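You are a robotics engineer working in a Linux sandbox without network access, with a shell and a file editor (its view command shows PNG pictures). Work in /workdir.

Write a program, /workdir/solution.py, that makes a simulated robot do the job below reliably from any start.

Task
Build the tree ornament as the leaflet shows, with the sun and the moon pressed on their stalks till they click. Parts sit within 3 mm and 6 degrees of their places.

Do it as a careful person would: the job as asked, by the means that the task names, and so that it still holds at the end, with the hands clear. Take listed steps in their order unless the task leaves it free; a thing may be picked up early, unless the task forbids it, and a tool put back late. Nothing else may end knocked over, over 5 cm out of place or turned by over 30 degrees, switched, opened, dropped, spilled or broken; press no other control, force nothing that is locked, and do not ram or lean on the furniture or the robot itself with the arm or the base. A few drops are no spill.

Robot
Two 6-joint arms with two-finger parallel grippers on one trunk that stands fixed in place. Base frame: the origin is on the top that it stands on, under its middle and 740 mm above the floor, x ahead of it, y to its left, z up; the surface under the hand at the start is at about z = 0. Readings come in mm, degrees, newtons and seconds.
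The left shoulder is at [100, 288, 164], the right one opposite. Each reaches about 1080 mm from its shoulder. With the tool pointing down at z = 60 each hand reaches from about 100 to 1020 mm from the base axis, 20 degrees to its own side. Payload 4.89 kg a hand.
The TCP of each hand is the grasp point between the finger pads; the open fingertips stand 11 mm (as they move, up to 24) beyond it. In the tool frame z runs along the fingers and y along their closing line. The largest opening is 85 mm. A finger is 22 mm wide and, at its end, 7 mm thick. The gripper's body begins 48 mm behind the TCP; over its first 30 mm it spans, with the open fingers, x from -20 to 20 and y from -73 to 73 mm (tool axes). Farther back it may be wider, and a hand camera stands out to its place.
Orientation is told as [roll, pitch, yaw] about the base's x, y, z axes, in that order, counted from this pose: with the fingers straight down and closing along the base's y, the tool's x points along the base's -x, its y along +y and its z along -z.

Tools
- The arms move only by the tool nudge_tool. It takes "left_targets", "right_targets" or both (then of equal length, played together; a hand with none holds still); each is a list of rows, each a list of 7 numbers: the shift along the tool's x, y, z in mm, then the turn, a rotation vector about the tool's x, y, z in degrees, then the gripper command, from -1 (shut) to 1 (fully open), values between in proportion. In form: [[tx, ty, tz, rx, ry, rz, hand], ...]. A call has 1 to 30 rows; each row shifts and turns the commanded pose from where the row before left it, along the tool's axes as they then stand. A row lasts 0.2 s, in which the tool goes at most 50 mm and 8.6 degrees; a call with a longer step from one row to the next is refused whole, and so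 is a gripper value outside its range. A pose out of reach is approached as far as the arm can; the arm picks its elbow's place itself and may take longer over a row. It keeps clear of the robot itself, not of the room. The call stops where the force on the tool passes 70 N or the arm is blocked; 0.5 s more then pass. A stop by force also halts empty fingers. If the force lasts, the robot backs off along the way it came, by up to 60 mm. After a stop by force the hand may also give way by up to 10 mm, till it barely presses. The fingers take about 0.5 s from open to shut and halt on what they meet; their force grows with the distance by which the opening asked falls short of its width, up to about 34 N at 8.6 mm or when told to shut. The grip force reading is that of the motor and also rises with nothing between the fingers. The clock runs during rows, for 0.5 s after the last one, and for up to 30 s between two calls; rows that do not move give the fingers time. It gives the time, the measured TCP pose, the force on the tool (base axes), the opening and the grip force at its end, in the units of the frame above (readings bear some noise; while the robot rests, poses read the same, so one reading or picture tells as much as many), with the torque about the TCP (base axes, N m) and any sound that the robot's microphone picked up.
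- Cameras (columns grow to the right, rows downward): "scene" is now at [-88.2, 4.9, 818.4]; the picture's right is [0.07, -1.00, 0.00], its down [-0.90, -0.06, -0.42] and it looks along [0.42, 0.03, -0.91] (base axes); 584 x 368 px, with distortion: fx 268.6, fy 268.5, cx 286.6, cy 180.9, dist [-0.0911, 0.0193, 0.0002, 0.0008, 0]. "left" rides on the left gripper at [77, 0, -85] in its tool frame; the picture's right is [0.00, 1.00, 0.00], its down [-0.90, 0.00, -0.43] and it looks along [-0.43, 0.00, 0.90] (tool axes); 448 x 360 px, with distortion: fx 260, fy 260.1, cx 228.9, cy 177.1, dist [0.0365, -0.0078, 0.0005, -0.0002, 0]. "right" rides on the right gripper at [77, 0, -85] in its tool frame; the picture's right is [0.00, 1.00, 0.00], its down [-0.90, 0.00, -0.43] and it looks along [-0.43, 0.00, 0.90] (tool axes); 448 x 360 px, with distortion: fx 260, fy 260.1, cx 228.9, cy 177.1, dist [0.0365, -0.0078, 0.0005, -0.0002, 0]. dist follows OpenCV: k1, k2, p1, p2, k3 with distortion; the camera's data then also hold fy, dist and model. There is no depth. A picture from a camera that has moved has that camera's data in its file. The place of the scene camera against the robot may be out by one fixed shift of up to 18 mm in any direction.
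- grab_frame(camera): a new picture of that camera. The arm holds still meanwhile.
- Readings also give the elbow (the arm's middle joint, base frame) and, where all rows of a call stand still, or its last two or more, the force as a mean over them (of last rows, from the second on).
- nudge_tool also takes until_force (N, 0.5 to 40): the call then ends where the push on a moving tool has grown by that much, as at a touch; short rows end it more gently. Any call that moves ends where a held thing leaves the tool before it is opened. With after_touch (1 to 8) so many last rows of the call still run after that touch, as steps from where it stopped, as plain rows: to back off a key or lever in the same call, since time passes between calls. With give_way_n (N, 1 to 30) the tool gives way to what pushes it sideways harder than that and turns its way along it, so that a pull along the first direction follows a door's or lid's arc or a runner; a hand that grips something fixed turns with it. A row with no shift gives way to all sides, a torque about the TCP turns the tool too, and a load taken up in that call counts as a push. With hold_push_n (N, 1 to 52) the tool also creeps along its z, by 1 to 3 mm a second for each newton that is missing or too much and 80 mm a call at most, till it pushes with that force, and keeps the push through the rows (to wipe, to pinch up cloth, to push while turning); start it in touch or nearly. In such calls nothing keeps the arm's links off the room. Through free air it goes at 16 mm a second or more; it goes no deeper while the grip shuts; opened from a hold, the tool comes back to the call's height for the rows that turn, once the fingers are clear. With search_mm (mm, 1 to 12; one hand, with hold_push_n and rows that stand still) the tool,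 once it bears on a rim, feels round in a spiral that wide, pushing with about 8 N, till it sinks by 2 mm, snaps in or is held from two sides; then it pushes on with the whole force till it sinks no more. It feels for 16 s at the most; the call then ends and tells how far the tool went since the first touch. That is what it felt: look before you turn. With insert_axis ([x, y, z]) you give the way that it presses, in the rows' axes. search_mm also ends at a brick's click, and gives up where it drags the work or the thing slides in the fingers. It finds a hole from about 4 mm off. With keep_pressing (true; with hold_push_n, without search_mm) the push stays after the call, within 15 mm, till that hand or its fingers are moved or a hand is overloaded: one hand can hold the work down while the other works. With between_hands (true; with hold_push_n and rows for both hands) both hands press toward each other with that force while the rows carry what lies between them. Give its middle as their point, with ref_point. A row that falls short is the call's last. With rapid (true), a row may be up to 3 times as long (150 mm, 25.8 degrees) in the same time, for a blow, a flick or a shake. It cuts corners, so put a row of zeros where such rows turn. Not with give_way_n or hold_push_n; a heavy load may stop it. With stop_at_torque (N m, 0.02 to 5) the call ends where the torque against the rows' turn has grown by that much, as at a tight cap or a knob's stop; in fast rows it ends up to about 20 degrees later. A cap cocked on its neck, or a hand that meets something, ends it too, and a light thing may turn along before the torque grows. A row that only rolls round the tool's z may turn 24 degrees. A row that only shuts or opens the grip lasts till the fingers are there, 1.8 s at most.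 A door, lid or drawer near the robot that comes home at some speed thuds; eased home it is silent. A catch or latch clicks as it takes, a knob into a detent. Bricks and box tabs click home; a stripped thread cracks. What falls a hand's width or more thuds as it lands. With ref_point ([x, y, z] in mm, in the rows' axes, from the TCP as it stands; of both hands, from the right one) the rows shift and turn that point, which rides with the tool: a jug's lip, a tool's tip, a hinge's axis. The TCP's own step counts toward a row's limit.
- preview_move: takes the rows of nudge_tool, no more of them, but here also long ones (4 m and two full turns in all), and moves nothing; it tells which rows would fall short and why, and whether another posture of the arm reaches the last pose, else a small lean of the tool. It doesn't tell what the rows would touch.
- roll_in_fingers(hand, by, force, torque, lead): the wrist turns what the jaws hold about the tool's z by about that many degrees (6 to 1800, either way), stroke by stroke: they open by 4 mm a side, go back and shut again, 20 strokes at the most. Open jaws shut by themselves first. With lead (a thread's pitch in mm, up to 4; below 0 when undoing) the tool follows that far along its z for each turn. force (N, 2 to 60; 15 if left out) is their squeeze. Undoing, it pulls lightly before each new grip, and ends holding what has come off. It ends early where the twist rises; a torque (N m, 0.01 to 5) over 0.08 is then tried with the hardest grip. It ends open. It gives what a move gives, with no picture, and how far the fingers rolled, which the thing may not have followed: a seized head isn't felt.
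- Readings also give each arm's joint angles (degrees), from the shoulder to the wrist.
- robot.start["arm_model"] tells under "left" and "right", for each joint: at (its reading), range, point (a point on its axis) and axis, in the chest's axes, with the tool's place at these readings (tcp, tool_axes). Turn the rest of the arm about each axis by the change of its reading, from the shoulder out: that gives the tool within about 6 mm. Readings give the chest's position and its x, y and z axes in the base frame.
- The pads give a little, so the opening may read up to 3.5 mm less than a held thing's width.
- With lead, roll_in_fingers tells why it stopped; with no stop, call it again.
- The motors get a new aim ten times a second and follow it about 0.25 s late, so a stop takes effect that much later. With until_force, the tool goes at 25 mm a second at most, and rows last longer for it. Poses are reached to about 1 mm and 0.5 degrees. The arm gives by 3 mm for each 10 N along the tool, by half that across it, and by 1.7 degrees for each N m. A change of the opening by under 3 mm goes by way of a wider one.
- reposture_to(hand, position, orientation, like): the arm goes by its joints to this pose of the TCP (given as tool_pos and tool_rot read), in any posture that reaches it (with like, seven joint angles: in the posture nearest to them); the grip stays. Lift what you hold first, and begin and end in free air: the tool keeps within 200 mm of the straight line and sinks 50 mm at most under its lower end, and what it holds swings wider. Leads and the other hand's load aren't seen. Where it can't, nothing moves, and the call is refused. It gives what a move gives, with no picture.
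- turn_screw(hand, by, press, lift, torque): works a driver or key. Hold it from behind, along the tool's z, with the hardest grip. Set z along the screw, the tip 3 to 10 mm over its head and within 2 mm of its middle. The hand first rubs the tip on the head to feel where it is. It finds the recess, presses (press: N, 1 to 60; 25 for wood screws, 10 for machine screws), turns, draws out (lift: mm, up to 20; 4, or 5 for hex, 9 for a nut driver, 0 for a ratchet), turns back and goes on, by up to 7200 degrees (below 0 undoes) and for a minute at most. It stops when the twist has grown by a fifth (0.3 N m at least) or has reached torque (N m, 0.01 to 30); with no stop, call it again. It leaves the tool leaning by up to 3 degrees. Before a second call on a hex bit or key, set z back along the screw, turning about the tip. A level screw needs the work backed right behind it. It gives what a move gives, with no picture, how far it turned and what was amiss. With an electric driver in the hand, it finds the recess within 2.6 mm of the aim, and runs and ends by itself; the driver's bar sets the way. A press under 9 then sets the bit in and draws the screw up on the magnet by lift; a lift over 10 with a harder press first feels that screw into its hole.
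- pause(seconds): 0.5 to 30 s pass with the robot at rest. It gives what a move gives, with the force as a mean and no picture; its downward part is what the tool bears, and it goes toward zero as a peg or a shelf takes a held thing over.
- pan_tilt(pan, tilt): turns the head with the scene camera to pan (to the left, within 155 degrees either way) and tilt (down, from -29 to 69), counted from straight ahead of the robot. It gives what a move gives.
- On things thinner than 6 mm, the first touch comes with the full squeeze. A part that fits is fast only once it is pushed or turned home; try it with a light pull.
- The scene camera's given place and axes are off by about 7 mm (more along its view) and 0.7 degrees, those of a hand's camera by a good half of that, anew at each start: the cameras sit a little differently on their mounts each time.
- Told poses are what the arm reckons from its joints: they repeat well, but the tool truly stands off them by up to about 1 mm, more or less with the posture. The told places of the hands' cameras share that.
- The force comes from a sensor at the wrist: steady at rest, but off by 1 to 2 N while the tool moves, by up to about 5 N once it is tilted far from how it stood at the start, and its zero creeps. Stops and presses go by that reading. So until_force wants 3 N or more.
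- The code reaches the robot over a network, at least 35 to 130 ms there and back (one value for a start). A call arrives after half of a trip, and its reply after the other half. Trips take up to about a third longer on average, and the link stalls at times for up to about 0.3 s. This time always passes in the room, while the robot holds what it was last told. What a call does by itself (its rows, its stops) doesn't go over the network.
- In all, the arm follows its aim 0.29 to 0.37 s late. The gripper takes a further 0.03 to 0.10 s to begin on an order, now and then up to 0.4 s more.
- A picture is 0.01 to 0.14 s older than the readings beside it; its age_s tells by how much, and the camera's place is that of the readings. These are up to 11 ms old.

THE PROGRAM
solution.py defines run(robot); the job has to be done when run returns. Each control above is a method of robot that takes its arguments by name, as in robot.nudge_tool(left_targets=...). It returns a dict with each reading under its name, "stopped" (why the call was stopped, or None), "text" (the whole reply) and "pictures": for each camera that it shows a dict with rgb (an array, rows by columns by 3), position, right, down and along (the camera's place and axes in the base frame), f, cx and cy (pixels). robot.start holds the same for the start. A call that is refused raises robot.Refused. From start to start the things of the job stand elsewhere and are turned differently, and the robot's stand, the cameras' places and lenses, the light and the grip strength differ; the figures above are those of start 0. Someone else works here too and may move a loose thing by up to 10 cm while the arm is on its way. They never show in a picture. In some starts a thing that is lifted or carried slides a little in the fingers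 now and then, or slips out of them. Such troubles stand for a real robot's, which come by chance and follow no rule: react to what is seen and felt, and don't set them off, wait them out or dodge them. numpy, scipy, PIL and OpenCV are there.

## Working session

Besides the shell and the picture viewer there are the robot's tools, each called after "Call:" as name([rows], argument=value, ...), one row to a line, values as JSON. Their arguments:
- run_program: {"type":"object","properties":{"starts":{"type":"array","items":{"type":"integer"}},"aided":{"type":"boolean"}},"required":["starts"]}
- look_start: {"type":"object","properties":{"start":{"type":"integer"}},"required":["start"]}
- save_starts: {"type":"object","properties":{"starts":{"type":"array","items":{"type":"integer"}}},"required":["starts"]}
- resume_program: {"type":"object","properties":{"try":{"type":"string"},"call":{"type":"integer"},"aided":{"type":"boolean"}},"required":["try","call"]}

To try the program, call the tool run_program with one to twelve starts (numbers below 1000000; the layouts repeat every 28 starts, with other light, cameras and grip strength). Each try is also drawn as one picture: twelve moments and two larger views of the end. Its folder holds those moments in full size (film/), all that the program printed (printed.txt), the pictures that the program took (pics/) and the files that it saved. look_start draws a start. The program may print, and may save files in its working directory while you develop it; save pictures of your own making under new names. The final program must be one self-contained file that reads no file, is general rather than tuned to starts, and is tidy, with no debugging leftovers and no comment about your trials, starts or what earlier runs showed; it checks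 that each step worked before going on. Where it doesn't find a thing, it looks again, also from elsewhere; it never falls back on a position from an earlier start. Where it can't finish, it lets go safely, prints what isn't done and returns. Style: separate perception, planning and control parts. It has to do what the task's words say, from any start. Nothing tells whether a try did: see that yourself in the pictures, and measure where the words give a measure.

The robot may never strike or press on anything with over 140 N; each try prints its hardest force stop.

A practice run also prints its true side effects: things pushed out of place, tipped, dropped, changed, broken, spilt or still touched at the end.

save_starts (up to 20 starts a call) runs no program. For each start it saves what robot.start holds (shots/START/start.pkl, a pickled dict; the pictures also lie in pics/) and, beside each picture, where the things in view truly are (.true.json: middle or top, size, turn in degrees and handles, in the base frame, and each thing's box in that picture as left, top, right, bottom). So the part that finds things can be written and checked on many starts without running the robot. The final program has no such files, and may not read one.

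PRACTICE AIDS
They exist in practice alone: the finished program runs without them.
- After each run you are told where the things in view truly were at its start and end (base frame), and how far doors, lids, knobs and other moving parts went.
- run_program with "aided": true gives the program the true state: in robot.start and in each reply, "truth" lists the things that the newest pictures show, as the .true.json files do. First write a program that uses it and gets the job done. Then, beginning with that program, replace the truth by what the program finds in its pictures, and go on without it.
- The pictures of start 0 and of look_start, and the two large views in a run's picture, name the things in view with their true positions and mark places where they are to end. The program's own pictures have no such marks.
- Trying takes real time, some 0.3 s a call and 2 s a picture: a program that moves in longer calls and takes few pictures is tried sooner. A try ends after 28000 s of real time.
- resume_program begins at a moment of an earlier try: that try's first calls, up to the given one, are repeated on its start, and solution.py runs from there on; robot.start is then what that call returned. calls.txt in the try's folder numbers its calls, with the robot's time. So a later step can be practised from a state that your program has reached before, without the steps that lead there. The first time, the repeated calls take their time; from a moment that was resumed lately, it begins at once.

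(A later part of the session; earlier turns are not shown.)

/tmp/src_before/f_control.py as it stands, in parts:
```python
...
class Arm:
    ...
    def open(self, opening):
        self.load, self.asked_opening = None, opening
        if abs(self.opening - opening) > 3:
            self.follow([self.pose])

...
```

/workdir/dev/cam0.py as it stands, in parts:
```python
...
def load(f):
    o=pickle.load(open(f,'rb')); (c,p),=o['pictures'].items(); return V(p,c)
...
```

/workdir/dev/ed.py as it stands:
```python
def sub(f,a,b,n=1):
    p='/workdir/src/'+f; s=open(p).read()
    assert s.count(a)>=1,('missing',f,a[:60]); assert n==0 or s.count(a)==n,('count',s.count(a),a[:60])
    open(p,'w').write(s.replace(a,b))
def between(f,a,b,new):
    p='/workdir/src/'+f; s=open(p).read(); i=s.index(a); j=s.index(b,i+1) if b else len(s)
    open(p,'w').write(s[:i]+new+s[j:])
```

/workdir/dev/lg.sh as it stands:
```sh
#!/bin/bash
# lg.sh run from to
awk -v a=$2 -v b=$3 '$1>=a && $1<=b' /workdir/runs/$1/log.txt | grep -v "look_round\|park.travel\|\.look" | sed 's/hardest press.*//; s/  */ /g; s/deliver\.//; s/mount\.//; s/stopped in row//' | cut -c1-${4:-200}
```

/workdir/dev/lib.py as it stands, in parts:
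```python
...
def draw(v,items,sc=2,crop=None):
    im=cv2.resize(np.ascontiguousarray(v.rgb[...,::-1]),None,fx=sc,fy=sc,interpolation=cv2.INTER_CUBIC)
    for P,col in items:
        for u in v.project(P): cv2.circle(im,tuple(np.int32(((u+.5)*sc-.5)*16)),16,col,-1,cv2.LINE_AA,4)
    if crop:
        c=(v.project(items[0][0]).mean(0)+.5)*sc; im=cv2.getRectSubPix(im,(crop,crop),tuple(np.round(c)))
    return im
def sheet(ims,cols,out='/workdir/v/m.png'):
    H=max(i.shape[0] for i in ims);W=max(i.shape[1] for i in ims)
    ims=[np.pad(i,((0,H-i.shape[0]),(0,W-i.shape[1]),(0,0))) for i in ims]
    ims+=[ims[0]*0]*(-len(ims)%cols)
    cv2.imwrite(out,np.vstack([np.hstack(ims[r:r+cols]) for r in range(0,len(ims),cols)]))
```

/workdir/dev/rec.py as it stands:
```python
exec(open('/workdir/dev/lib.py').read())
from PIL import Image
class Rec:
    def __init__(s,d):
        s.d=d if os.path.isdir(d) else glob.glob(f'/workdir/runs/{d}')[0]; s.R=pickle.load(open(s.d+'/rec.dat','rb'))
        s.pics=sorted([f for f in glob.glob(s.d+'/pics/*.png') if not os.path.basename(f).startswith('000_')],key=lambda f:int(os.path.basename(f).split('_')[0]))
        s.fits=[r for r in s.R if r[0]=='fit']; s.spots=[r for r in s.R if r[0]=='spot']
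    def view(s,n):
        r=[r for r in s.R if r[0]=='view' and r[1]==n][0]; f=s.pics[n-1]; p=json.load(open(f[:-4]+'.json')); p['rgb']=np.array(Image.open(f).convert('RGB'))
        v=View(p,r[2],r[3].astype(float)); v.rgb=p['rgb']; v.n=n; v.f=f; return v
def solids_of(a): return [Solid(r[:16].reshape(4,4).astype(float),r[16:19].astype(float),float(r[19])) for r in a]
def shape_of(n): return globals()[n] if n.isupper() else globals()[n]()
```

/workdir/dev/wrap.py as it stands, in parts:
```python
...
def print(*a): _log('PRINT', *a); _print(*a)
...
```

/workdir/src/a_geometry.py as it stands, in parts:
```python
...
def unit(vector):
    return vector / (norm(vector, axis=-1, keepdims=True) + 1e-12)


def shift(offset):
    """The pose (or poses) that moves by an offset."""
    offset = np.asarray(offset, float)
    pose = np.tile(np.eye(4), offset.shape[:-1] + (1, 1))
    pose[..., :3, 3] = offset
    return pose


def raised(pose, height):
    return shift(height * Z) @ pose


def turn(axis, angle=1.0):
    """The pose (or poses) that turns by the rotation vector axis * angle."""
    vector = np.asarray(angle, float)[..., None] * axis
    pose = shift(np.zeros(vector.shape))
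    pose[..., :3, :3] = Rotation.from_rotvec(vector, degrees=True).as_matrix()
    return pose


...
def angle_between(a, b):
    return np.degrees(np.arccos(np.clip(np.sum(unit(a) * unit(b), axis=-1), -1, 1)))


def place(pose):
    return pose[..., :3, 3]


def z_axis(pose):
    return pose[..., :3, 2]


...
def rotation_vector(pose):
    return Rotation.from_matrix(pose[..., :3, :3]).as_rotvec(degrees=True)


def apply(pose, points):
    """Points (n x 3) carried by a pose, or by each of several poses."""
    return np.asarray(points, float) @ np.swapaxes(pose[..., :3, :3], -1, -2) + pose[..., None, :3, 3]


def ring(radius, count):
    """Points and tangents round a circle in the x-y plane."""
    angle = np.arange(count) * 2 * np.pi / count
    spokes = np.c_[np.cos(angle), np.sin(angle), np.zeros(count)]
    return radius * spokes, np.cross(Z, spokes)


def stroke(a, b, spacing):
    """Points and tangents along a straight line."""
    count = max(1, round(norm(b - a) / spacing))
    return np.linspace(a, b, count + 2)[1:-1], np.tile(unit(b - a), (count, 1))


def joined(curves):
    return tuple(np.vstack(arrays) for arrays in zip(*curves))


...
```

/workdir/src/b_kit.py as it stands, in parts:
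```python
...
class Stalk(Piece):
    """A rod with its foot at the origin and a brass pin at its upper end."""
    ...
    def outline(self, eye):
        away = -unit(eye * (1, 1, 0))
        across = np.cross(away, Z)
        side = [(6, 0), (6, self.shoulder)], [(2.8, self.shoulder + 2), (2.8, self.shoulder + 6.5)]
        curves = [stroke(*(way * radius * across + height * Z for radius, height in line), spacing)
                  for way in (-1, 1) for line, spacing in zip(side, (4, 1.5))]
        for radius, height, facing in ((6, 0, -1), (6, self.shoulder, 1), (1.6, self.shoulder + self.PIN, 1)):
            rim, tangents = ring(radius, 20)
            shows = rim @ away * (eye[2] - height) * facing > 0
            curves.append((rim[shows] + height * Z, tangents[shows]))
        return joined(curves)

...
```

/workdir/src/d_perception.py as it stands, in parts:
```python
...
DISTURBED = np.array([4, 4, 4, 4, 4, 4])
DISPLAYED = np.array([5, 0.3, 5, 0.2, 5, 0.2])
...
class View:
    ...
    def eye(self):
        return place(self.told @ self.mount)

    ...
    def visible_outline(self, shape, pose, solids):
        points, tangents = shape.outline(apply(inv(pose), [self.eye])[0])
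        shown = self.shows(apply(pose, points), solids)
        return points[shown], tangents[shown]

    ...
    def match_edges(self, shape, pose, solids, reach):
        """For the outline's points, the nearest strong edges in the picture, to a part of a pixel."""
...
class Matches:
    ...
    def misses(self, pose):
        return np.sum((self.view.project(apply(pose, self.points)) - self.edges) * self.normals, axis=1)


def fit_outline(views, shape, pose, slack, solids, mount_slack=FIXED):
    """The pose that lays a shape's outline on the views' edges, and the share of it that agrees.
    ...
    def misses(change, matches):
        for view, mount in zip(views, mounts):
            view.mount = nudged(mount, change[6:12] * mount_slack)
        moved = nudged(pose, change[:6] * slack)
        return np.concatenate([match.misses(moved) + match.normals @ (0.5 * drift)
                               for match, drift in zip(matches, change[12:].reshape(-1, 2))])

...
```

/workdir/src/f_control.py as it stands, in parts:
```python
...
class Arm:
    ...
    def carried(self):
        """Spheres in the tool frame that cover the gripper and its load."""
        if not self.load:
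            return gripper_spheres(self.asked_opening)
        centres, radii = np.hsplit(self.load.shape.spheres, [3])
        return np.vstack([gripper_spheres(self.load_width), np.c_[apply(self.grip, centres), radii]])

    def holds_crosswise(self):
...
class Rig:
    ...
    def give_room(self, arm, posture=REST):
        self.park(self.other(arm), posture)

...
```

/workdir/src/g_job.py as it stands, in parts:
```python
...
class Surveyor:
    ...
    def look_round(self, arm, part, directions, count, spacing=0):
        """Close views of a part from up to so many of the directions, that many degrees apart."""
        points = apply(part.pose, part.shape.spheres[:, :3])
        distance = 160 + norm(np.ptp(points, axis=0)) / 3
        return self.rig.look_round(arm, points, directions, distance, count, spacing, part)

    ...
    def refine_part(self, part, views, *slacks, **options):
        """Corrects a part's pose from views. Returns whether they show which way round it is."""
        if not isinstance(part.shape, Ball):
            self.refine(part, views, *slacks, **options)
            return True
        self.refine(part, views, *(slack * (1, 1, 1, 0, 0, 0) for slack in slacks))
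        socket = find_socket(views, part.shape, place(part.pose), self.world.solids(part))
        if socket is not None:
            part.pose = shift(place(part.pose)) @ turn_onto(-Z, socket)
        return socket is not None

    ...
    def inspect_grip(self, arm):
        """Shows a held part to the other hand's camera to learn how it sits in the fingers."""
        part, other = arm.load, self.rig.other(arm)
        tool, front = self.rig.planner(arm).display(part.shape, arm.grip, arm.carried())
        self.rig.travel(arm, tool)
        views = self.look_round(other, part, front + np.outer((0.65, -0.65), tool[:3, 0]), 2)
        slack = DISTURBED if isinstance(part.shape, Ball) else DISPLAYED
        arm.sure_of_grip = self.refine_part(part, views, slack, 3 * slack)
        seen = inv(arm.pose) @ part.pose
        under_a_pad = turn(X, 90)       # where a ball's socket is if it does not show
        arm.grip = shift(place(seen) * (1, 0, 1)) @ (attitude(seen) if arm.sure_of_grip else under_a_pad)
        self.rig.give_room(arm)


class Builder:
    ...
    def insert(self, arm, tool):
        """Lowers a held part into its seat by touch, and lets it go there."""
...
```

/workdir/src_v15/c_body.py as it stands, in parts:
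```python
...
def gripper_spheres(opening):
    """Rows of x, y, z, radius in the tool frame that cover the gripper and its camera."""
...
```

View /workdir/v/m.png

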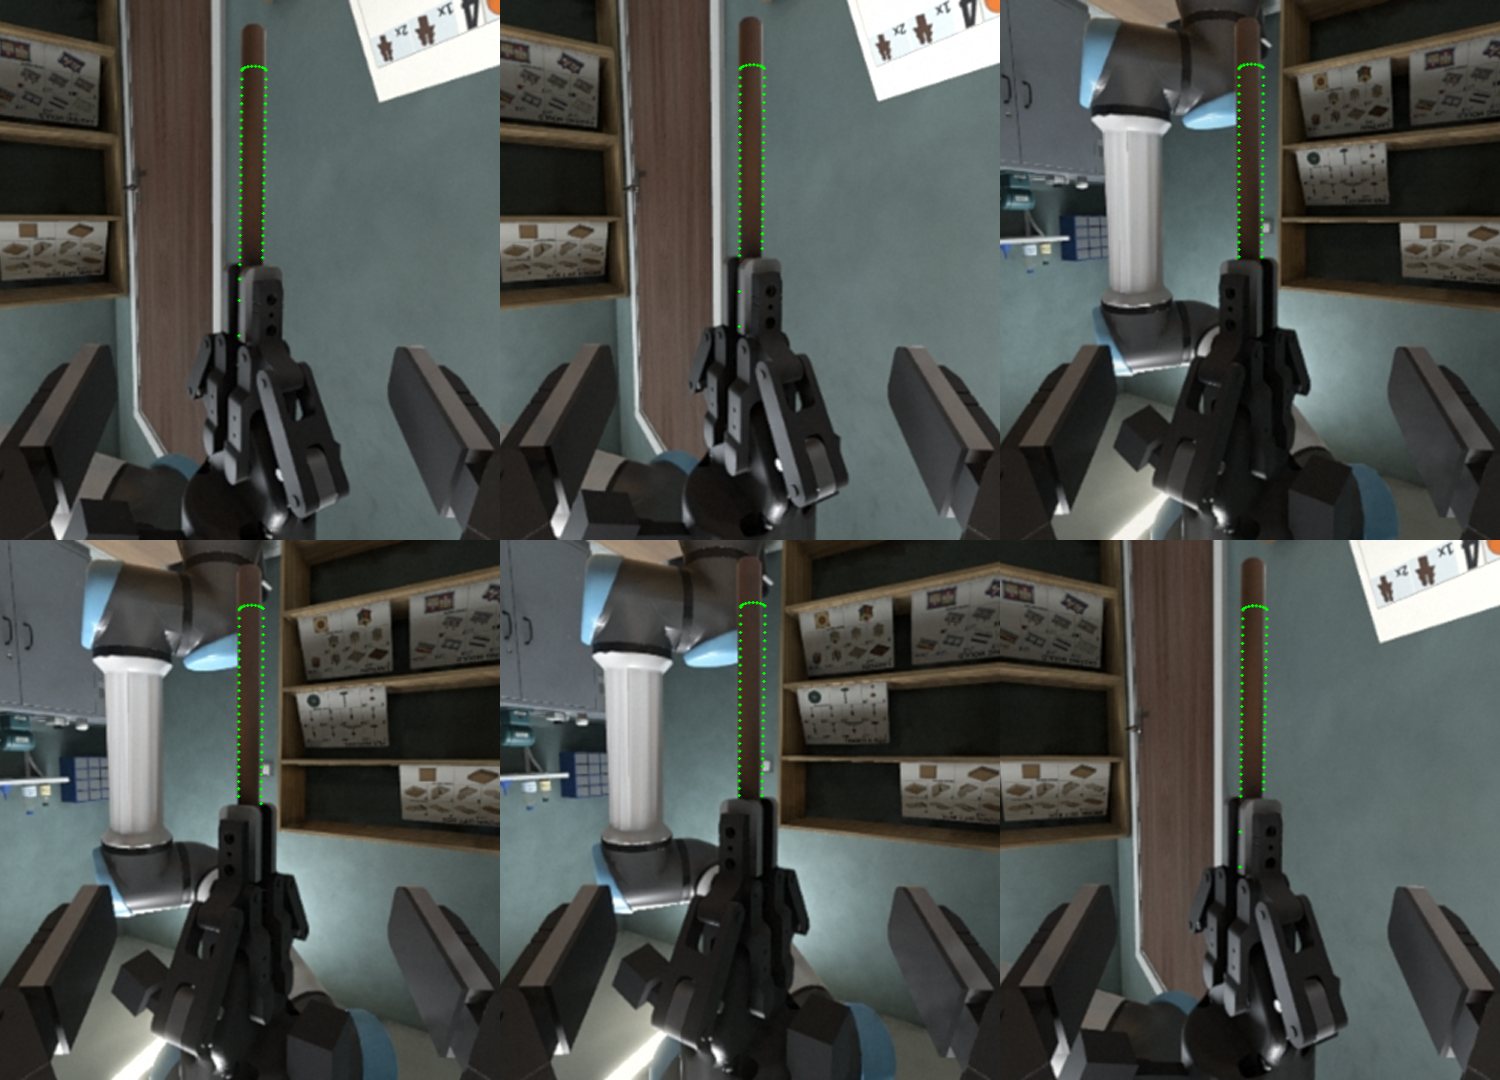

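```bash
cd /workdir; dev/lg.sh 020_start67 276 296 170; dev/lg.sh 020_start61 70 86 170; export OMP_NUM_THREADS=1; cat > /tmp/t2.py <<'P'
exec(open('/workdir/dev/rec.py').read())
ims=[]
for d,ks in (('020_start61',(79,85,86,87)),('020_start60',range(50,85)),('020_start62',range(50,85))):
  r=Rec(d)
  for f in r.fits:
    if f[1] in ks and 'STALK' in f[3] and f[5][2]>2:
        _,k,ns,nm,pose,slack,sol,ms,_=f; sh=shape_of(nm); S=solids_of(sol); pose=pose.copy(); pose[2,3]=25
        for n in ns:
            v=r.view(n); P,_=v.visible_outline(sh,pose,S); P=P[P[:,2]>sh.shoulder-14]; ims.append(draw(v,[(apply(pose,P),(0,255,0))],sc=6,crop=280))
sheet(ims[:12],6)
P
python /tmp/t2.py
```

```text
276 487s r insert.line [ 314.7 -126.6 275.4] F [-0.3 -0.3 -0.2] op 6.0 29.2 right resin half [ 314.6 -126.2 215.1] tilt 0.4 
277 487s FIT Base [63] agree 0.93 moved [0.8 1.1 0.1] [-0. 0. 0.]
277 487s SEEN ornament base [335.9 -30.4 29. ] tilt 0.1
278 489s r insert.push_home.line [ 314.6 -125.2 260.1] F [ 0.1 -0.1 0.4] op 6.0 29.8 right resin half [ 314.5 -125.3 199.8] tilt 0.1 
279 494s r insert.push_home.line [ 315.3 -125. 174.9] F [0.3 0.3 0.9] op 6.0 29.7 right resin half [ 315.3 -125. 114.6] tilt 0.0  24 TOUCH
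280 512s r insert.push_home.feel_for_hole [ 317.8 -124.4 173.3] F [-2.2 0.6 8.1] op 6.0 28.7 right resin half [ 317.9 -124.1 113. ] tilt 0.3 the right tool went since the
281 515s r insert.line [ 315.8 -125.8 272.9] F [ 0.1 0.5 -0.8] op 6.0 29.0 right resin half [ 315.5 -126. 212.6] tilt 0.4 
281 515s PRINT Trying again: the right resin half did not go into its seat.
282 517s r inspect_grip.travel [329. -39.8 440.1] F [-0.6 -0.2 -0.8] op 6.0 29.2 right resin half [328.9 -40. 379.8] tilt 0.2 
288 526s FIT GREEN_RESIN [64, 65] agree 0.76 moved [ -1.5 -0.5 -15.1] [ 0.1 1.2 -0.1]
288 526s SEEN right resin half [328.6 -40.6 364.7] tilt 1.3
290 533s r insert.travel [ 314.1 -124.7 290.9] F [-0.1 0.5 0.2] op 6.0 29.4 right resin half [ 315.8 -124.3 215.5] tilt 0.5 
291 534s r insert.line [ 314. -125.6 290.5] F [0.2 0.1 0.3] op 6.0 29.6 right resin half [ 315.7 -125.8 215.1] tilt 0.3 
292 534s FIT Base [66] agree 0.96 moved [-0.1 0.3 0.1] [0. 0. 0.]
292 534s SEEN ornament base [335.9 -30.2 29.1] tilt 0.1
293 536s r insert.push_home.line [ 314.4 -125.1 274.6] F [ 0.1 0.4 -0.1] op 6.0 29.4 right resin half [ 315.5 -125.4 199.2] tilt 0.3 
294 542s r insert.push_home.line [ 313.7 -124.8 173.4] F [0.3 0.5 1. ] op 6.0 29.2 right resin half [ 315.4 -124.9 98. ] tilt 0.3  28 TOUCH
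295 543s r insert.release [ 313.7 -124.8 173.3] F [-0.4 0.3 0.6] op 13.9 0.1 
296 545s r insert.line [ 313.5 -124.9 233.2] F [-0.2 0.2 0.1] op 13.9 0.1 
70 126s r insert.push_home.line [276.7 67.9 173.1] F [-0.3 -0.4 0.4] op 12.2 26.1 long stalk [276.7 67.6 124.3] tilt 0.3 
71 130s r insert.push_home.line [277.3 68.4 145.6] F [-0.3 -0.3 1.2] op 12.2 26.8 long stalk [277.3 68.1 96.8] tilt 0.3  12 TOUCH
72 131s r insert.release [277.3 68.4 145.5] F [-0.6 -0.4 0.2] op 19.8 0.1 
73 133s r insert.line [277. 67.6 205.6] F [-0.1 -0.6 -0.1] op 19.8 0.0 
79 141s FIT LONG_STALK [18, 19] agree 0.59 moved [ 0.5 -0.2 5.9] [-0.4 0.1 -0. ]
79 141s SEEN long stalk [277.6 68.4 103. ] tilt 0.5
79 141s PRINT Trying again: the long stalk does not sit right.
86 153s FIT LONG_STALK [20, 21] agree 0.95 moved [-0.8 0.9 -6.4] [ 0.4 -0.1 -16.7]
86 153s SEEN long stalk [276.8 68.7 96.6] tilt 0.1
```

View /workdir/v/m.png

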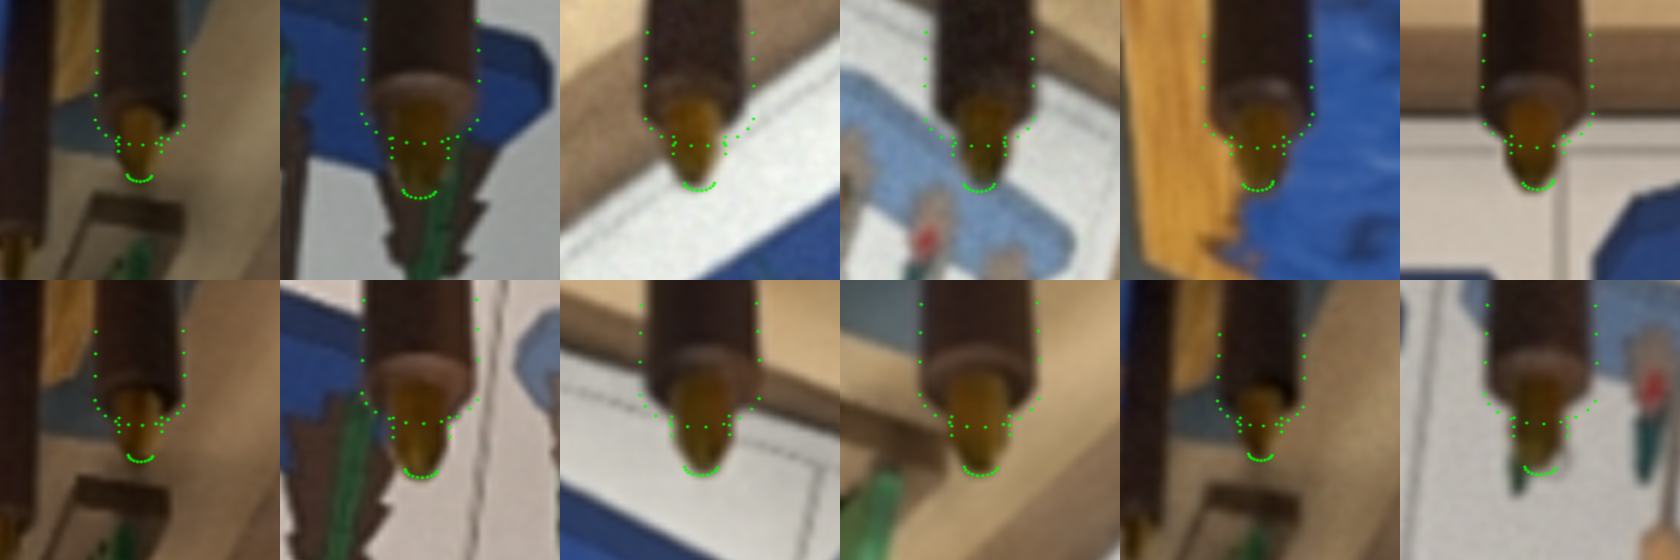

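```bash
cd /workdir; export OMP_NUM_THREADS=1; cat > dev/t40.py <<'P'
exec(open('/workdir/dev/rec.py').read())
# collect inspections
C=[]
for d in sorted(glob.glob('/workdir/runs/0*')):
    if not os.path.exists(d+'/rec.dat') or int(d.split('/')[-1][:3])<10: continue
    try: r=Rec(d)
    except Exception as e: continue
    seen=set()
    for f in r.fits:
        _,k,ns,nm,pose,slack,sol,ms,T=f
        if place(pose)[2]>250 and abs(abs(place(pose)[1])-40)<25 and k not in seen and len(ns)==2 and (nm in('SUN','MOON') or slack[1]<1.5):
            seen.add(k); C.append((d.split('/')[-1],k,nm,bool(T)))
print(len(C)); print(C)
P
python dev/t40.py | cut -c1-3000
```

```text
42
[('015_start21', 160, 'SUN', True), ('015_start21', 192, 'SUN', True), ('015_start37', 192, 'TALL_WOOD', True), ('015_start41', 266, 'GREEN_RESIN', True), ('015_start43', 105, 'MOON', True), ('015_start45', 110, 'MOON', True), ('015_start47', 109, 'MOON', True), ('015_start51', 177, 'MOON', True), ('015_start51', 239, 'SUN', True), ('018_start0', 97, 'SHORT_STALK', True), ('018_start1', 336, 'TALL_WOOD', True), ('018_start12', 479, 'GREEN_RESIN', True), ('018_start18', 271, 'MOON', True), ('018_start26', 190, 'SUN', True), ('018_start26', 220, 'SUN', True), ('018_start26', 310, 'TALL_WOOD', True), ('018_start26', 415, 'TALL_WOOD', True), ('018_start6', 294, 'MOON', True), ('018_start6', 497, 'GREEN_RESIN', True), ('019_start11', 91, 'SHORT_STALK', True), ('019_start11', 240, 'SHORT_WOOD', True), ('019_start11', 442, 'GREEN_RESIN', True), ('019_start13', 251, 'SHORT_WOOD', True), ('019_start13', 501, 'GREEN_RESIN', True), ('019_start14', 128, 'LONG_STALK', True), ('019_start14', 193, 'LONG_STALK', True), ('019_start14', 208, 'LONG_STALK', True), ('019_start15', 119, 'LONG_STALK', True), ('019_start19', 141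, 'SHORT_STALK', True), ('019_start27', 90, 'SHORT_STALK', True), ('019_start27', 131, 'LONG_STALK', True), ('019_start27', 270, 'SUN', True), ('019_start27', 371, 'TALL_WOOD', True), ('020_start56', 80, 'LONG_STALK', False), ('020_start56', 95, 'LONG_STALK', False), ('020_start56', 102, 'LONG_STALK', False), ('020_start56', 126, 'LONG_STALK', False), ('020_start58', 136, 'SUN', False), ('020_start63', 127, 'MOON', False), ('020_start66', 104, 'MOON', False), ('020_start66', 157, 'MOON', False), ('020_start67', 288, 'GREEN_RESIN', False)]
```

```bash
cd /workdir; export OMP_NUM_THREADS=1; cat > dev/t41.py <<'P'
exec(open('/workdir/dev/rec.py').read())
C=[]
for d in sorted(glob.glob('/workdir/runs/0*')):
    if not os.path.exists(d+'/rec.dat') or int(d.split('/')[-1][:3])<15 or '019_start14' in d: continue
    r=Rec(d); seen=set()
    for f in r.fits:
        _,k,ns,nm,pose,slack,sol,ms,T=f
        if place(pose)[2]>250 and abs(abs(place(pose)[1])-40)<25 and k not in seen and len(ns)==2 and (nm in('SUN','MOON') or slack[1]<1.5):
            seen.add(k); sh=shape_of(nm); V=[r.view(n) for n in ns]; S=solids_of(sol); ball=isinstance(sh,Ball)
            sl=DISTURBED*(1,1,1,0,0,0) if ball else DISPLAYED
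            F=[fit_outline(V,sh,raised(pose,-z),sl*m,S) for z in range(-10,26,5 if 'STALK' not in nm else 2) for m in (.3,1)]
            p,a=max(F,key=lambda f:f[1]); c=apply(p,[sh.middle])[0]; e=min((c-t['centre'] for t in T),key=norm) if T else None
            print(d.split('/')[-1],k,nm,f'{a:.2f}',place(p-pose).round(1),rotation_vector(p@inv(pose)).round(1),None if e is None else e.round(1),flush=True)
            C.append((d,k,ns,nm,p,sol))
pickle.dump(C,open('/tmp/insp.pkl','wb'))
P
time python dev/t41.py
```

```text
015_start21 160 SUN 0.78 [ 0.3 -2.8  0.4] [ 0. -0.  0.] [ 1.4 -0.6 -0.1]
015_start21 192 SUN 0.86 [-0.2  0.   1.7] [0. 0. 0.] [-0.2 -1.3  0.3]
015_start37 192 TALL_WOOD 0.77 [-1.5  0.   0.9] [-0.   1.6 -0. ] [ 0.7  0.2 -1.6]
015_start41 266 GREEN_RESIN 0.79 [ -2.   -0.  -12.3] [0.  0.8 0. ] [-0.3 -0.4  1.1]
015_start43 105 MOON 0.86 [1.2 1.3 0.3] [ 0.  0. -0.] [1.3 1.9 0.1]
015_start45 110 MOON 0.91 [-2.5 -1.8 -0.2] [ 0.  0. -0.] [-1.2  1.1 -0.1]
015_start47 109 MOON 0.87 [ 0.7  1.3 -0.1] [-0.  0. -0.] [0.3 1.5 0.5]
015_start51 177 MOON 0.83 [-0.7 -0.5  0.2] [ 0. -0. -0.] [-0.2 -0.5  0.2]
015_start51 239 SUN 0.86 [ 0.1 -0.5 -0.2] [ 0. -0.  0.] [ 0.7 -1.9 -1. ]
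018_start0 97 SHORT_STALK 0.69 [-1.2  0.   3.6] [-0.  1.  0.] [-0.3  0.5  0.8]
018_start1 336 TALL_WOOD 0.79 [-0.6  0.   1.6] [ 0.   0.3 -0. ] [ 0.7 -0.4 -1.1]
018_start12 479 GREEN_RESIN 0.79 [-0.3 -0.  -0.3] [-0.1  0.3  0.1] [0.4 0.2 0.1]
018_start18 271 MOON 0.89 [ 0.4  0.2 -0. ] [-0. -0. -0.] [-1.3 -0.7  0.3]
018_start26 190 SUN 0.78 [-0.7  0.3  0.6] [-0. -0.  0.] [-1.1 -0.  -1. ]
018_start26 220 SUN 0.76 [-0.4 -0.7  0.7] [-0.  0. -0.] [-2.3  0.5  0.4]
018_start26 310 TALL_WOOD 0.78 [3.1 0.  0.8] [-0.  -2.2  0. ] [ 0.2  0.7 -1.3]
018_start26 415 TALL_WOOD 0.77 [ 1.9  0.2 -0.5] [-0.  -0.4  0. ] [-0.   0.7 -0.8]
018_start6 294 MOON 0.80 [ 1.4 -0.6  0.6] [-0. -0.  0.] [1.  1.1 0.4]
018_start6 497 GREEN_RESIN 0.82 [-0.7  0.3 -0.8] [0.  0.3 0.1] [-0.2  0.2  0.5]
019_start11 91 SHORT_STALK 0.72 [ 2.2 -0.2  2.1] [ 0.1 -0.6 -0. ] [ 0.9 -1.4  1.5]
019_start11 240 SHORT_WOOD 0.68 [ 0.9 -0.1  0.7] [ 0.  -0.3 -0. ] [-0.2 -0.8 -0.2]
019_start11 442 GREEN_RESIN 0.81 [-0.6  0.  -0.6] [-0.  -0.2  0. ] [-0.3 -0.3  0.3]
019_start13 251 SHORT_WOOD 0.71 [-0.1 -0.  -1. ] [ 0.  1. -0.] [ 0.5 -0.2 -1.2]
019_start13 501 GREEN_RESIN 0.84 [-1.  0. -1.] [-0. -0.  0.] [0.4 0.5 0.1]
019_start15 119 LONG_STALK 0.81 [ 0.2 -0.1  0.1] [0.2 0.5 0. ] [ 0.6 -1.1  1.4]
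019_start19 141 SHORT_STALK 0.78 [-1.7 -0.4  1.5] [ 0.2  1.1 -0. ] [-0.9  0.5  0.6]
019_start27 90 SHORT_STALK 0.74 [-0.4  0.1  2.6] [-0.  -0.5 -0. ] [-0.7 -0.2  1.6]
019_start27 131 LONG_STALK 0.46 [ 2.9 -0.6  2.1] [ 0.3 -1.5  0. ] [-0.6 -1.1  1.2]
019_start27 270 SUN 0.66 [ 0.2 -2.2  0.8] [-0.  0. -0.] [-1.1 -1.9  0.4]
019_start27 371 TALL_WOOD 0.83 [0.9 0.  2.2] [-0.   0.7 -0. ] [-0.2 -0.7 -0.4]
020_start56 80 LONG_STALK 0.75 [ -0.4   0.  -17.8] [-0.  0. -0.] None
020_start56 95 LONG_STALK 0.76 [ -0.9   0.  -20.3] [ 0.   0.1 -0. ] None
020_start56 102 LONG_STALK 0.81 [ -1.2  -0.  -20.6] [ 0.   0.2 -0. ] None
020_start56 126 LONG_STALK 0.81 [ 0.7 -0.   9.4] [ 0. -0.  0.] None
020_start58 136 SUN 0.75 [ 0.1 -0.2 -1.2] [ 0.  0. -0.] None
020_start63 127 MOON 0.90 [-1.5  2.2 -0.3] [-0. -0.  0.] None
020_start66 104 MOON 0.90 [-0.9  1.3  0.4] [-0. -0. -0.] None
020_start66 157 MOON 0.96 [-0.7  0.6  0.3] [ 0. -0.  0.] None
020_start67 288 GREEN_RESIN 0.76 [ -1.5  -0.5 -15.1] [ 0.1  1.2 -0.1] None
real	2m12.814s
user	2m8.900s
sys	0m0.314s
```

```bash
cd /workdir; export OMP_NUM_THREADS=1; cat > /tmp/t3.py <<'P'
exec(open('/workdir/dev/rec.py').read())
ims=[];ft=[]
for d,k,ns,nm,p,sol in pickle.load(open('/tmp/insp.pkl','rb')):
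    if 'STALK' not in nm or k in (95,102,90): continue
    r=Rec(d); sh=shape_of(nm); S=solids_of(sol)
    for n in ns:
        v=r.view(n); m=v.match_edges(sh,p,S,1.5); P,_=v.visible_outline(sh,p,S); ok=np.abs(m.misses(p))<.8
        ims.append(draw(v,[(apply(p,P),(0,0,255)),(apply(p,m.points[ok]),(0,255,0))],sc=2,crop=400)[:,140:260])
        ft.append(draw(v,[(apply(p,P[P[:,2]<5]),(0,255,0))],sc=5,crop=120))
sheet([np.vstack(x) for x in zip(ims,ft)],14)
P
python /tmp/t3.py
```

```text
(no output)
```

View /workdir/v/m.png

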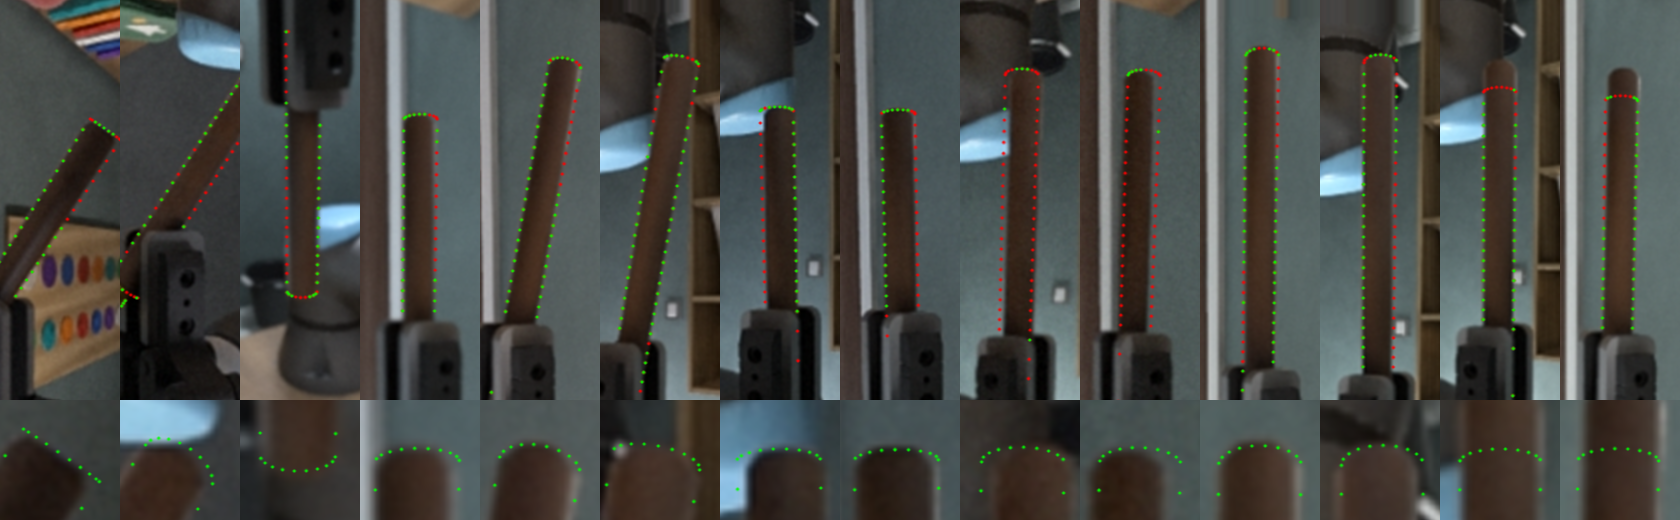

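```bash
cd /workdir; export OMP_NUM_THREADS=1; cat > dev/t42.py <<'P'
exec(open('/workdir/dev/rec.py').read())
R,N,SIDE,STEP=float(sys.argv[1]),int(sys.argv[2]),float(sys.argv[3]),int(sys.argv[4])
def outline(self, eye):
    away = -unit(eye * (1, 1, 0))
    across = np.cross(away, Z)
    side = [(SIDE, 0), (SIDE, self.shoulder)], [(2.8, self.shoulder + 2), (2.8, self.shoulder + 6.5)]
    curves = [stroke(*(way * radius * across + height * Z for radius, height in line), spacing)
              for way in (-1, 1) for line, spacing in zip(side, (4, 1.5))]
    for radius, height, facing, count in ((R, 0, -1, N), (5.5, self.shoulder, 1, 20), (1.6, self.shoulder + self.PIN, 1, 20)):
        rim, tangents = ring(radius, count)
        shows = rim @ away * (eye[2] - height) * facing > 0
        curves.append((rim[shows] + height * Z, tangents[shows]))
    return joined(curves)
Stalk.outline=outline
rng=np.random.default_rng(1); out=[]
for d,k,ns,nm,p,sol in pickle.load(open('/tmp/insp.pkl','rb')):
    if 'STALK' not in nm: continue
    if k==126: p=raised(p,-9.4)
    if k==80: p=raised(p,-1)
    r=Rec(d); sh=shape_of(nm); S=solids_of(sol); V=[r.view(n) for n in ns]; row=[]
    for t in range(3):
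        top=apply(p,[(sh.shoulder-20)*Z])[0]
        q=shift(top+(rng.normal()*.7,0,rng.uniform(0,25)))@turn(Y,rng.normal()*1.)@shift(-top)@p
        for sl in (DISPLAYED/3,DISPLAYED):
            F=[fit_outline(V,sh,raised(q,-z),sl,S) for z in range(-STEP,33,STEP)]
            f,a=max(F,key=lambda f:f[1])
            if a>.5: break
        e=place(f-p); row.append(f'{a:.2f}({e[0]:.1f},{e[2]:.1f})'); out.append((a,abs(e[0]),abs(e[2])))
    if len(sys.argv)>5: print(k,*row,flush=True)
o=np.array(out); print(sys.argv[1:5],'agree min/med',o[:,0].min().round(2),np.median(o[:,0]).round(2),'bad x',(o[:,1]>2).sum(),'bad z',(o[:,2]>4).sum(),'of',len(o))
P
(python dev/t42.py 4.5 60 6 4 v > /tmp/a.txt; python dev/t42.py 6 20 6 4 >> /tmp/a.txt) & (python dev/t42.py 4.5 60 5.7 4 > /tmp/b.txt;  python dev/t42.py 4.5 40 5.7 4 >> /tmp/b.txt); wait; cat /tmp/a.txt /tmp/b.txt
```

```text
97 0.76(0.6,-0.4) 0.76(0.6,-0.4) 0.77(0.6,-0.3)
91 0.74(-0.3,-0.9) 0.75(-0.2,-0.9) 0.75(-0.1,-0.9)
119 0.79(-0.3,-0.6) 0.78(-0.4,-0.6) 0.78(-0.3,-0.6)
141 0.92(-0.0,-0.5) 0.91(0.2,-0.3) 0.92(0.1,-0.5)
90 0.89(-0.1,-0.8) 0.88(-0.1,-0.5) 0.89(-0.1,-0.6)
131 0.58(0.2,-0.7) 0.59(0.2,-0.7) 0.59(0.1,-0.7)
80 0.83(-0.4,-0.2) 0.83(-0.2,-0.2) 0.82(-0.3,-0.2)
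95 0.78(-0.6,-0.7) 0.80(-0.4,-0.9) 0.79(-0.5,-0.8)
102 0.87(-0.5,-0.7) 0.86(-0.3,-0.8) 0.87(-0.5,-0.6)
126 0.85(0.8,-0.4) 0.86(0.8,-0.4) 0.83(-0.0,0.1)
['4.5', '60', '6', '4'] agree min/med 0.58 0.81 bad x 0 bad z 0 of 30
['6', '20', '6', '4'] agree min/med 0.6 0.76 bad x 0 bad z 9 of 30
['4.5', '60', '5.7', '4'] agree min/med 0.64 0.9 bad x 0 bad z 0 of 30
['4.5', '40', '5.7', '4'] agree min/med 0.65 0.9 bad x 0 bad z 0 of 30
```

```bash
cd /workdir; export OMP_NUM_THREADS=1; cat > dev/t43.py <<'P'
exec(open('/workdir/dev/rec.py').read())
def mk(SIDE,SH,N):
  def outline(self, eye):
    away = -unit(eye * (1, 1, 0))
    across = np.cross(away, Z)
    side = [(SIDE, 0), (SIDE, self.shoulder)], [(2.8, self.shoulder + 2), (2.8, self.shoulder + 6.5)]
    curves = [stroke(*(way * radius * across + height * Z for radius, height in line), spacing)
              for way in (-1, 1) for line, spacing in zip(side, (4, 1.5))]
    for radius, height, facing in ((4.5, 0, -1), (SH, self.shoulder, 1), (1.6, self.shoulder + self.PIN, 1)):
        rim, tangents = ring(radius, N)
        shows = rim @ away * (eye[2] - height) * facing > 0
        curves.append((rim[shows] + height * Z, tangents[shows]))
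    return joined(curves)
  return outline
cfg=eval(sys.argv[1]); res={c:[] for c in cfg}
for d in sorted(glob.glob('/workdir/runs/015*')+glob.glob('/workdir/runs/019*')+glob.glob('/workdir/runs/020*')):
    if '019_start14' in d: continue
    r=Rec(d)
    for f in r.fits:
        _,k,ns,nm,pose,slack,sol,ms,T=f
        if 'STALK' in nm and slack[0]<1.1:
            sh=shape_of(nm); V=[r.view(n) for n in ns]; S=solids_of(sol)
            for c in cfg:
                Stalk.outline=mk(*c); p,a=fit_outline(V,sh,pose,slack,S); m=apply(p,[sh.middle])[0]
                e=min((m-t['centre'] for t in T),key=norm) if T else np.r_[0,0,place(p)[2]-(25 if slack[2]>2 else 14)]
                res[c].append((a,norm(e[:2]),e[2],angle_between(z_axis(p),Z),slack[2]>2))
for c in cfg:
    for ins in (0,1):
        o=np.array(res[c]); o=o[o[:,4]==ins]; print(c,ins,len(o),'agree',np.percentile(o[:,0],[0,5,50]),'xy',o[:,1].mean().round(2),'z',np.percentile(o[:,2],[0,5,50,95,100]),'tilt',np.percentile(o[:,3],[50,100]))
P
python dev/t43.py "[(6,6,20),(5.7,5,20)]" > /tmp/a.txt & python dev/t43.py "[(5.7,5,40),(5.85,5,40)]" > /tmp/b.txt; wait; cat /tmp/a.txt /tmp/b.txt
```

```text
(6, 6, 20) 0 60 agree [0.6 0.7 0.8] xy 0.46 z [-1.2  -1.01 -0.37  0.47  0.83] tilt [0.26 1.48]
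(6, 6, 20) 1 58 agree [0.59 0.68 0.85] xy 0.45 z [-1.84 -1.66 -0.45  2.31  6.03] tilt [0.2  0.52]
(5.7, 5, 20) 0 60 agree [0.77 0.8  0.88] xy 0.42 z [-1.21 -0.74 -0.04  1.    1.16] tilt [0.21 1.47]
(5.7, 5, 20) 1 58 agree [0.74 0.77 0.91] xy 0.48 z [-0.93 -0.68  0.03  3.63  7.84] tilt [0.13 0.33]
(5.7, 5, 40) 0 60 agree [0.7  0.78 0.87] xy 0.43 z [-1.35 -0.84 -0.12  1.03  1.14] tilt [0.2  1.44]
(5.7, 5, 40) 1 58 agree [0.42 0.64 0.89] xy 0.5 z [-0.89 -0.7   0.02  5.84  9.79] tilt [0.13 1.14]
(5.85, 5, 40) 0 60 agree [0.62 0.75 0.85] xy 0.43 z [-1.36 -0.9  -0.18  0.97  1.09] tilt [0.24 1.65]
(5.85, 5, 40) 1 58 agree [0.45 0.6  0.88] xy 0.49 z [-1.02 -0.74 -0.11  5.39  9.84] tilt [0.15 0.79]
```

```bash
cd /workdir; export OMP_NUM_THREADS=1; python - <<'P'
import sys; sys.path.insert(0,'/workdir/dev')
from ed import *
sub('b_kit.py','''        side = [(6, 0), (6, self.shoulder)], [(2.8, self.shoulder + 2), (2.8, self.shoulder + 6.5)]
''','''        side = [(5.7, 0), (5.7, self.shoulder)], [(2.8, self.shoulder + 2), (2.8, self.shoulder + 6.5)]
''')
sub('b_kit.py','''        for radius, height, facing in ((6, 0, -1), (6, self.shoulder, 1), (1.6, self.shoulder + self.PIN, 1)):
            rim, tangents = ring(radius, 20)
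''','''        ends = (4.5, 0, -1, 44), (5, self.shoulder, 1, 20), (1.6, self.shoulder + self.PIN, 1, 20)
        for radius, height, facing, count in ends:
            rim, tangents = ring(radius, count)
''')
P
cat > dev/t44.py <<'P'
exec(open('/workdir/dev/rec.py').read())
import collections
res=collections.defaultdict(list)
for d in sorted(glob.glob('/workdir/runs/015*')+glob.glob('/workdir/runs/019*')+glob.glob('/workdir/runs/020*')):
    if '019_start14' in d: continue
    r=Rec(d)
    for f in r.fits:
        _,k,ns,nm,pose,slack,sol,ms,T=f
        if slack[0]==1 and slack[2]==2.5 and (('STALK' in nm or nm in('SUN','MOON'))==(sys.argv[1]=='0')):
            sh=shape_of(nm); V=[r.view(n) for n in ns]; S=solids_of(sol)
            for c,F in (('old',[fit_outline(V,sh,pose,slack,S)]),('new',[fit_outline(V,sh,raised(pose,h),np.minimum(slack,1)*(1,1,.7,1,1,1),S) for h in (0,3,6)])):
                p,a=max(F,key=lambda f:f[1]); res[nm,c].append((a,norm(apply(p-pose,[sh.middle])[0,:2]),place(p-pose)[2]))
for c in sorted(res):
    o=np.array(res[c]); print(c,len(o),'agree',np.percentile(o[:,0],[0,5,50]),'xy',o[:,1].max().round(2),'z',np.percentile(o[:,2],[0,5,50,95,100]))
P
python dev/t44.py 0 > /tmp/a.txt & python dev/t44.py 1 > /tmp/b.txt; wait; cat /tmp/a.txt /tmp/b.txt
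```

```text
('LONG_STALK', 'new') 29 agree [0.82 0.83 0.91] xy 0.8 z [-0.72 -0.62 -0.08  1.37  3.51]
('LONG_STALK', 'old') 29 agree [0.74 0.76 0.9 ] xy 0.87 z [-1.28 -0.9  -0.04  5.02  7.76]
('MOON', 'new') 29 agree [0.88 0.91 0.94] xy 1.21 z [-0.33 -0.26  0.02  0.83  0.86]
('MOON', 'old') 29 agree [0.88 0.89 0.94] xy 1.21 z [-0.43 -0.36 -0.04  0.33  0.37]
('SHORT_STALK', 'new') 29 agree [0.88 0.89 0.93] xy 0.84 z [-0.86 -0.67  0.01  0.7   0.97]
('SHORT_STALK', 'old') 29 agree [0.76 0.88 0.92] xy 0.83 z [-1.08 -0.84 -0.11  0.37  1.11]
('SUN', 'new') 29 agree [0.72 0.78 0.88] xy 1.78 z [-1.03 -0.88 -0.3   0.43  0.55]
('SUN', 'old') 29 agree [0.75 0.75 0.89] xy 1.78 z [-1.29 -1.05 -0.47  0.3   0.67]
('GREEN_RESIN', 'new') 55 agree [0.62 0.64 0.76] xy 1.55 z [-0.44 -0.16  0.5   2.04  2.19]
('GREEN_RESIN', 'old') 55 agree [0.62 0.64 0.76] xy 1.58 z [-0.57 -0.34  0.43  1.06  1.38]
('SHORT_WOOD', 'new') 28 agree [0.54 0.65 0.76] xy 1.09 z [-0.66 -0.54 -0.33  0.3   0.9 ]
('SHORT_WOOD', 'old') 28 agree [0.57 0.65 0.76] xy 1.1 z [-1.11 -0.75 -0.48 -0.    0.16]
('TALL_WOOD', 'new') 58 agree [0.54 0.59 0.72] xy 1.69 z [-1.79 -1.17 -0.48  0.58  1.62]
('TALL_WOOD', 'old') 58 agree [0.54 0.59 0.72] xy 1.73 z [-2.76 -1.57 -0.73 -0.08  0.2 ]
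('TEAL_RESIN', 'new') 29 agree [0.66 0.7  0.79] xy 1.08 z [-0.05  0.28  0.64  1.26  1.78]
('TEAL_RESIN', 'old') 29 agree [0.66 0.71 0.78] xy 1.08 z [-0.07  0.12  0.72  1.21  1.3 ]
```

```bash
cd /workdir; export OMP_NUM_THREADS=1; python - <<'P'
import sys; sys.path.insert(0,'/workdir/dev')
from ed import *
sub('g_job.py','''        views = self.look_round(other, part, front + np.outer((0.65, -0.65), tool[:3, 0]), 2)
        slack = DISTURBED if isinstance(part.shape, Ball) else DISPLAYED
        arm.sure_of_grip = self.refine_part(part, views, slack, 3 * slack)
''','''        slid = [shift(slide * z_axis(tool)) @ part.pose for slide in range(-4, 33, 4)]
        part.pose = slid[len(slid) // 3]
        views = self.look_round(other, part, front + np.outer((0.65, -0.65), tool[:3, 0]), 2)
        self.rig.give_room(arm)
        slack = DISTURBED if isinstance(part.shape, Ball) else DISPLAYED
        arm.sure_of_grip = self.refine_part(part, views, slack / 3, slack, 3 * slack, guesses=slid)
''')
sub('g_job.py','''else under_a_pad)
        self.rig.give_room(arm)
''','''else under_a_pad)
''')
sub('g_job.py','''for slack in slacks))
        socket''','''for slack in slacks), **options)
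        socket''')
sub('f_control.py','''        """Spheres in the tool frame that cover the gripper and its load."""
        if not self.load:
            return gripper_spheres(self.asked_opening)
        centres, radii = np.hsplit(self.load.shape.spheres, [3])
        return np.vstack([gripper_spheres(self.load_width), np.c_[apply(self.grip, centres), radii]])
''','''        """Spheres in the tool frame that cover the gripper and its load, even if that slides a little."""
        if not self.load:
            return gripper_spheres(self.asked_opening)
        centres, radii = np.hsplit(self.load.shape.spheres, [3])
        load = [np.c_[apply(self.grip, centres) + slide * Z, radii] for slide in (0, 15)]
        return np.vstack([gripper_spheres(self.load_width), *load])
''')
P
cat > dev/t45.py <<'P'
exec(open('/workdir/dev/rec.py').read())
rng=np.random.default_rng(1)
for d,k,ns,nm,p,sol in pickle.load(open('/tmp/insp.pkl','rb'))[int(sys.argv[1])::2]:
    if k==126: p=raised(p,-9.4)
    r=Rec(d); sh=shape_of(nm); S=solids_of(sol); V=[r.view(n) for n in ns]; row=[]; ball=isinstance(sh,Ball)
    ax=unit(V[0].eye+V[1].eye-2*place(p)) if ball else -Z
    for t,(sx,sr) in enumerate(((.7,1),(3,4),(6,8))):
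        top=apply(p,[1.5*sh.middle])[0]; dx,dr=rng.choice([-1,1],2)*(sx,sr); t0=time.time()
        q=shift(top+dx*X-ax*rng.uniform(0,12 if ball else 25))@turn(Y,dr)@shift(-top)@p
        s0=DISTURBED*(1,1,1,0,0,0) if ball else DISPLAYED
        for i,sl in enumerate((s0/3,s0,3*s0)):
            F=[fit_outline(V,sh,shift(z*ax)@q,sl,S) for z in range(-4,33,4)]
            f,a=max(F,key=lambda f:f[1])
            if a>sh.agreement: break
        e=place(f-p); bad=abs(e[0])>1.5 or norm(e)>3 or a<sh.agreement
        row.append(f'{i}:{a:.2f}'+(f'BAD{e.round(1)}' if bad else ''))
    print(k,nm,*row,f'{time.time()-t0:.1f}s',flush=True)
P
python dev/t45.py 0 > /tmp/a.txt & python dev/t45.py 1 > /tmp/b.txt; wait; cat /tmp/a.txt /tmp/b.txt
```

```text
160 SUN 0:0.78 0:0.76 0:0.77 1.3s
192 TALL_WOOD 0:0.77 0:0.76 0:0.77 1.5s
105 MOON 0:0.87 0:0.86 0:0.86 1.4s
109 MOON 0:0.90 0:0.91 0:0.90 1.4s
239 SUN 0:0.83 0:0.81 0:0.81 1.3s
336 TALL_WOOD 0:0.76 0:0.72 1:0.72 3.1s
271 MOON 0:0.87 0:0.87 0:0.88 1.3s
220 SUN 0:0.72 0:0.73 0:0.75 1.4s
415 TALL_WOOD 0:0.77 0:0.77 1:0.76 3.2s
497 GREEN_RESIN 0:0.82 0:0.82 0:0.81 1.5s
240 SHORT_WOOD 0:0.68 0:0.66 0:0.56 1.4s
251 SHORT_WOOD 0:0.70 0:0.69 1:0.69 2.9s
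119 LONG_STALK 0:0.88 0:0.88 1:0.88 3.3s
90 SHORT_STALK 0:0.95 0:0.95 0:0.94 1.3s
270 SUN 0:0.66 0:0.63 0:0.63 1.3s
80 LONG_STALK 0:0.91 2:0.28BAD[ 7.9 -2.  -3.9] 2:0.91 5.7s
102 LONG_STALK 0:0.93 2:0.93 0:0.91 1.5s
136 SUN 0:0.74 0:0.74 0:0.74 1.4s
104 MOON 0:0.89 0:0.85 0:0.89 1.3s
288 GREEN_RESIN 0:0.76 0:0.77 1:0.77 3.6s
192 SUN 0:0.85 0:0.86 0:0.85 1.3s
266 GREEN_RESIN 0:0.80 0:0.81 0:0.80 1.6s
110 MOON 0:0.91 0:0.92 0:0.92 1.3s
177 MOON 0:0.84 0:0.85 0:0.85 1.3s
97 SHORT_STALK 0:0.88 0:0.88 1:0.86 3.2s
479 GREEN_RESIN 0:0.77 0:0.76 1:0.78 3.1s
190 SUN 0:0.77 0:0.74 0:0.75 1.3s
310 TALL_WOOD 0:0.77 0:0.75 0:0.76 1.5s
294 MOON 0:0.79 0:0.79 0:0.79 1.3s
91 SHORT_STALK 0:0.85 0:0.85 0:0.86 1.4s
442 GREEN_RESIN 0:0.80 0:0.81 1:0.80 3.1s
501 GREEN_RESIN 0:0.84 0:0.84 1:0.84 3.1s
141 SHORT_STALK 0:0.98 0:0.99 1:0.98 2.9s
131 LONG_STALK 1:0.66 0:0.51BAD[-2.7  0.   0.6] 1:0.65 3.3s
371 TALL_WOOD 0:0.83 0:0.84 0:0.81 1.6s
95 LONG_STALK 0:0.88 2:0.53BAD[-3.5 -1.9  3. ] 2:0.89 5.2s
126 LONG_STALK 0:0.92 1:0.90 0:0.92 2.0s
127 MOON 0:0.90 0:0.90 0:0.91 1.4s
157 MOON 0:0.96 0:0.94 0:0.95 1.4s
```

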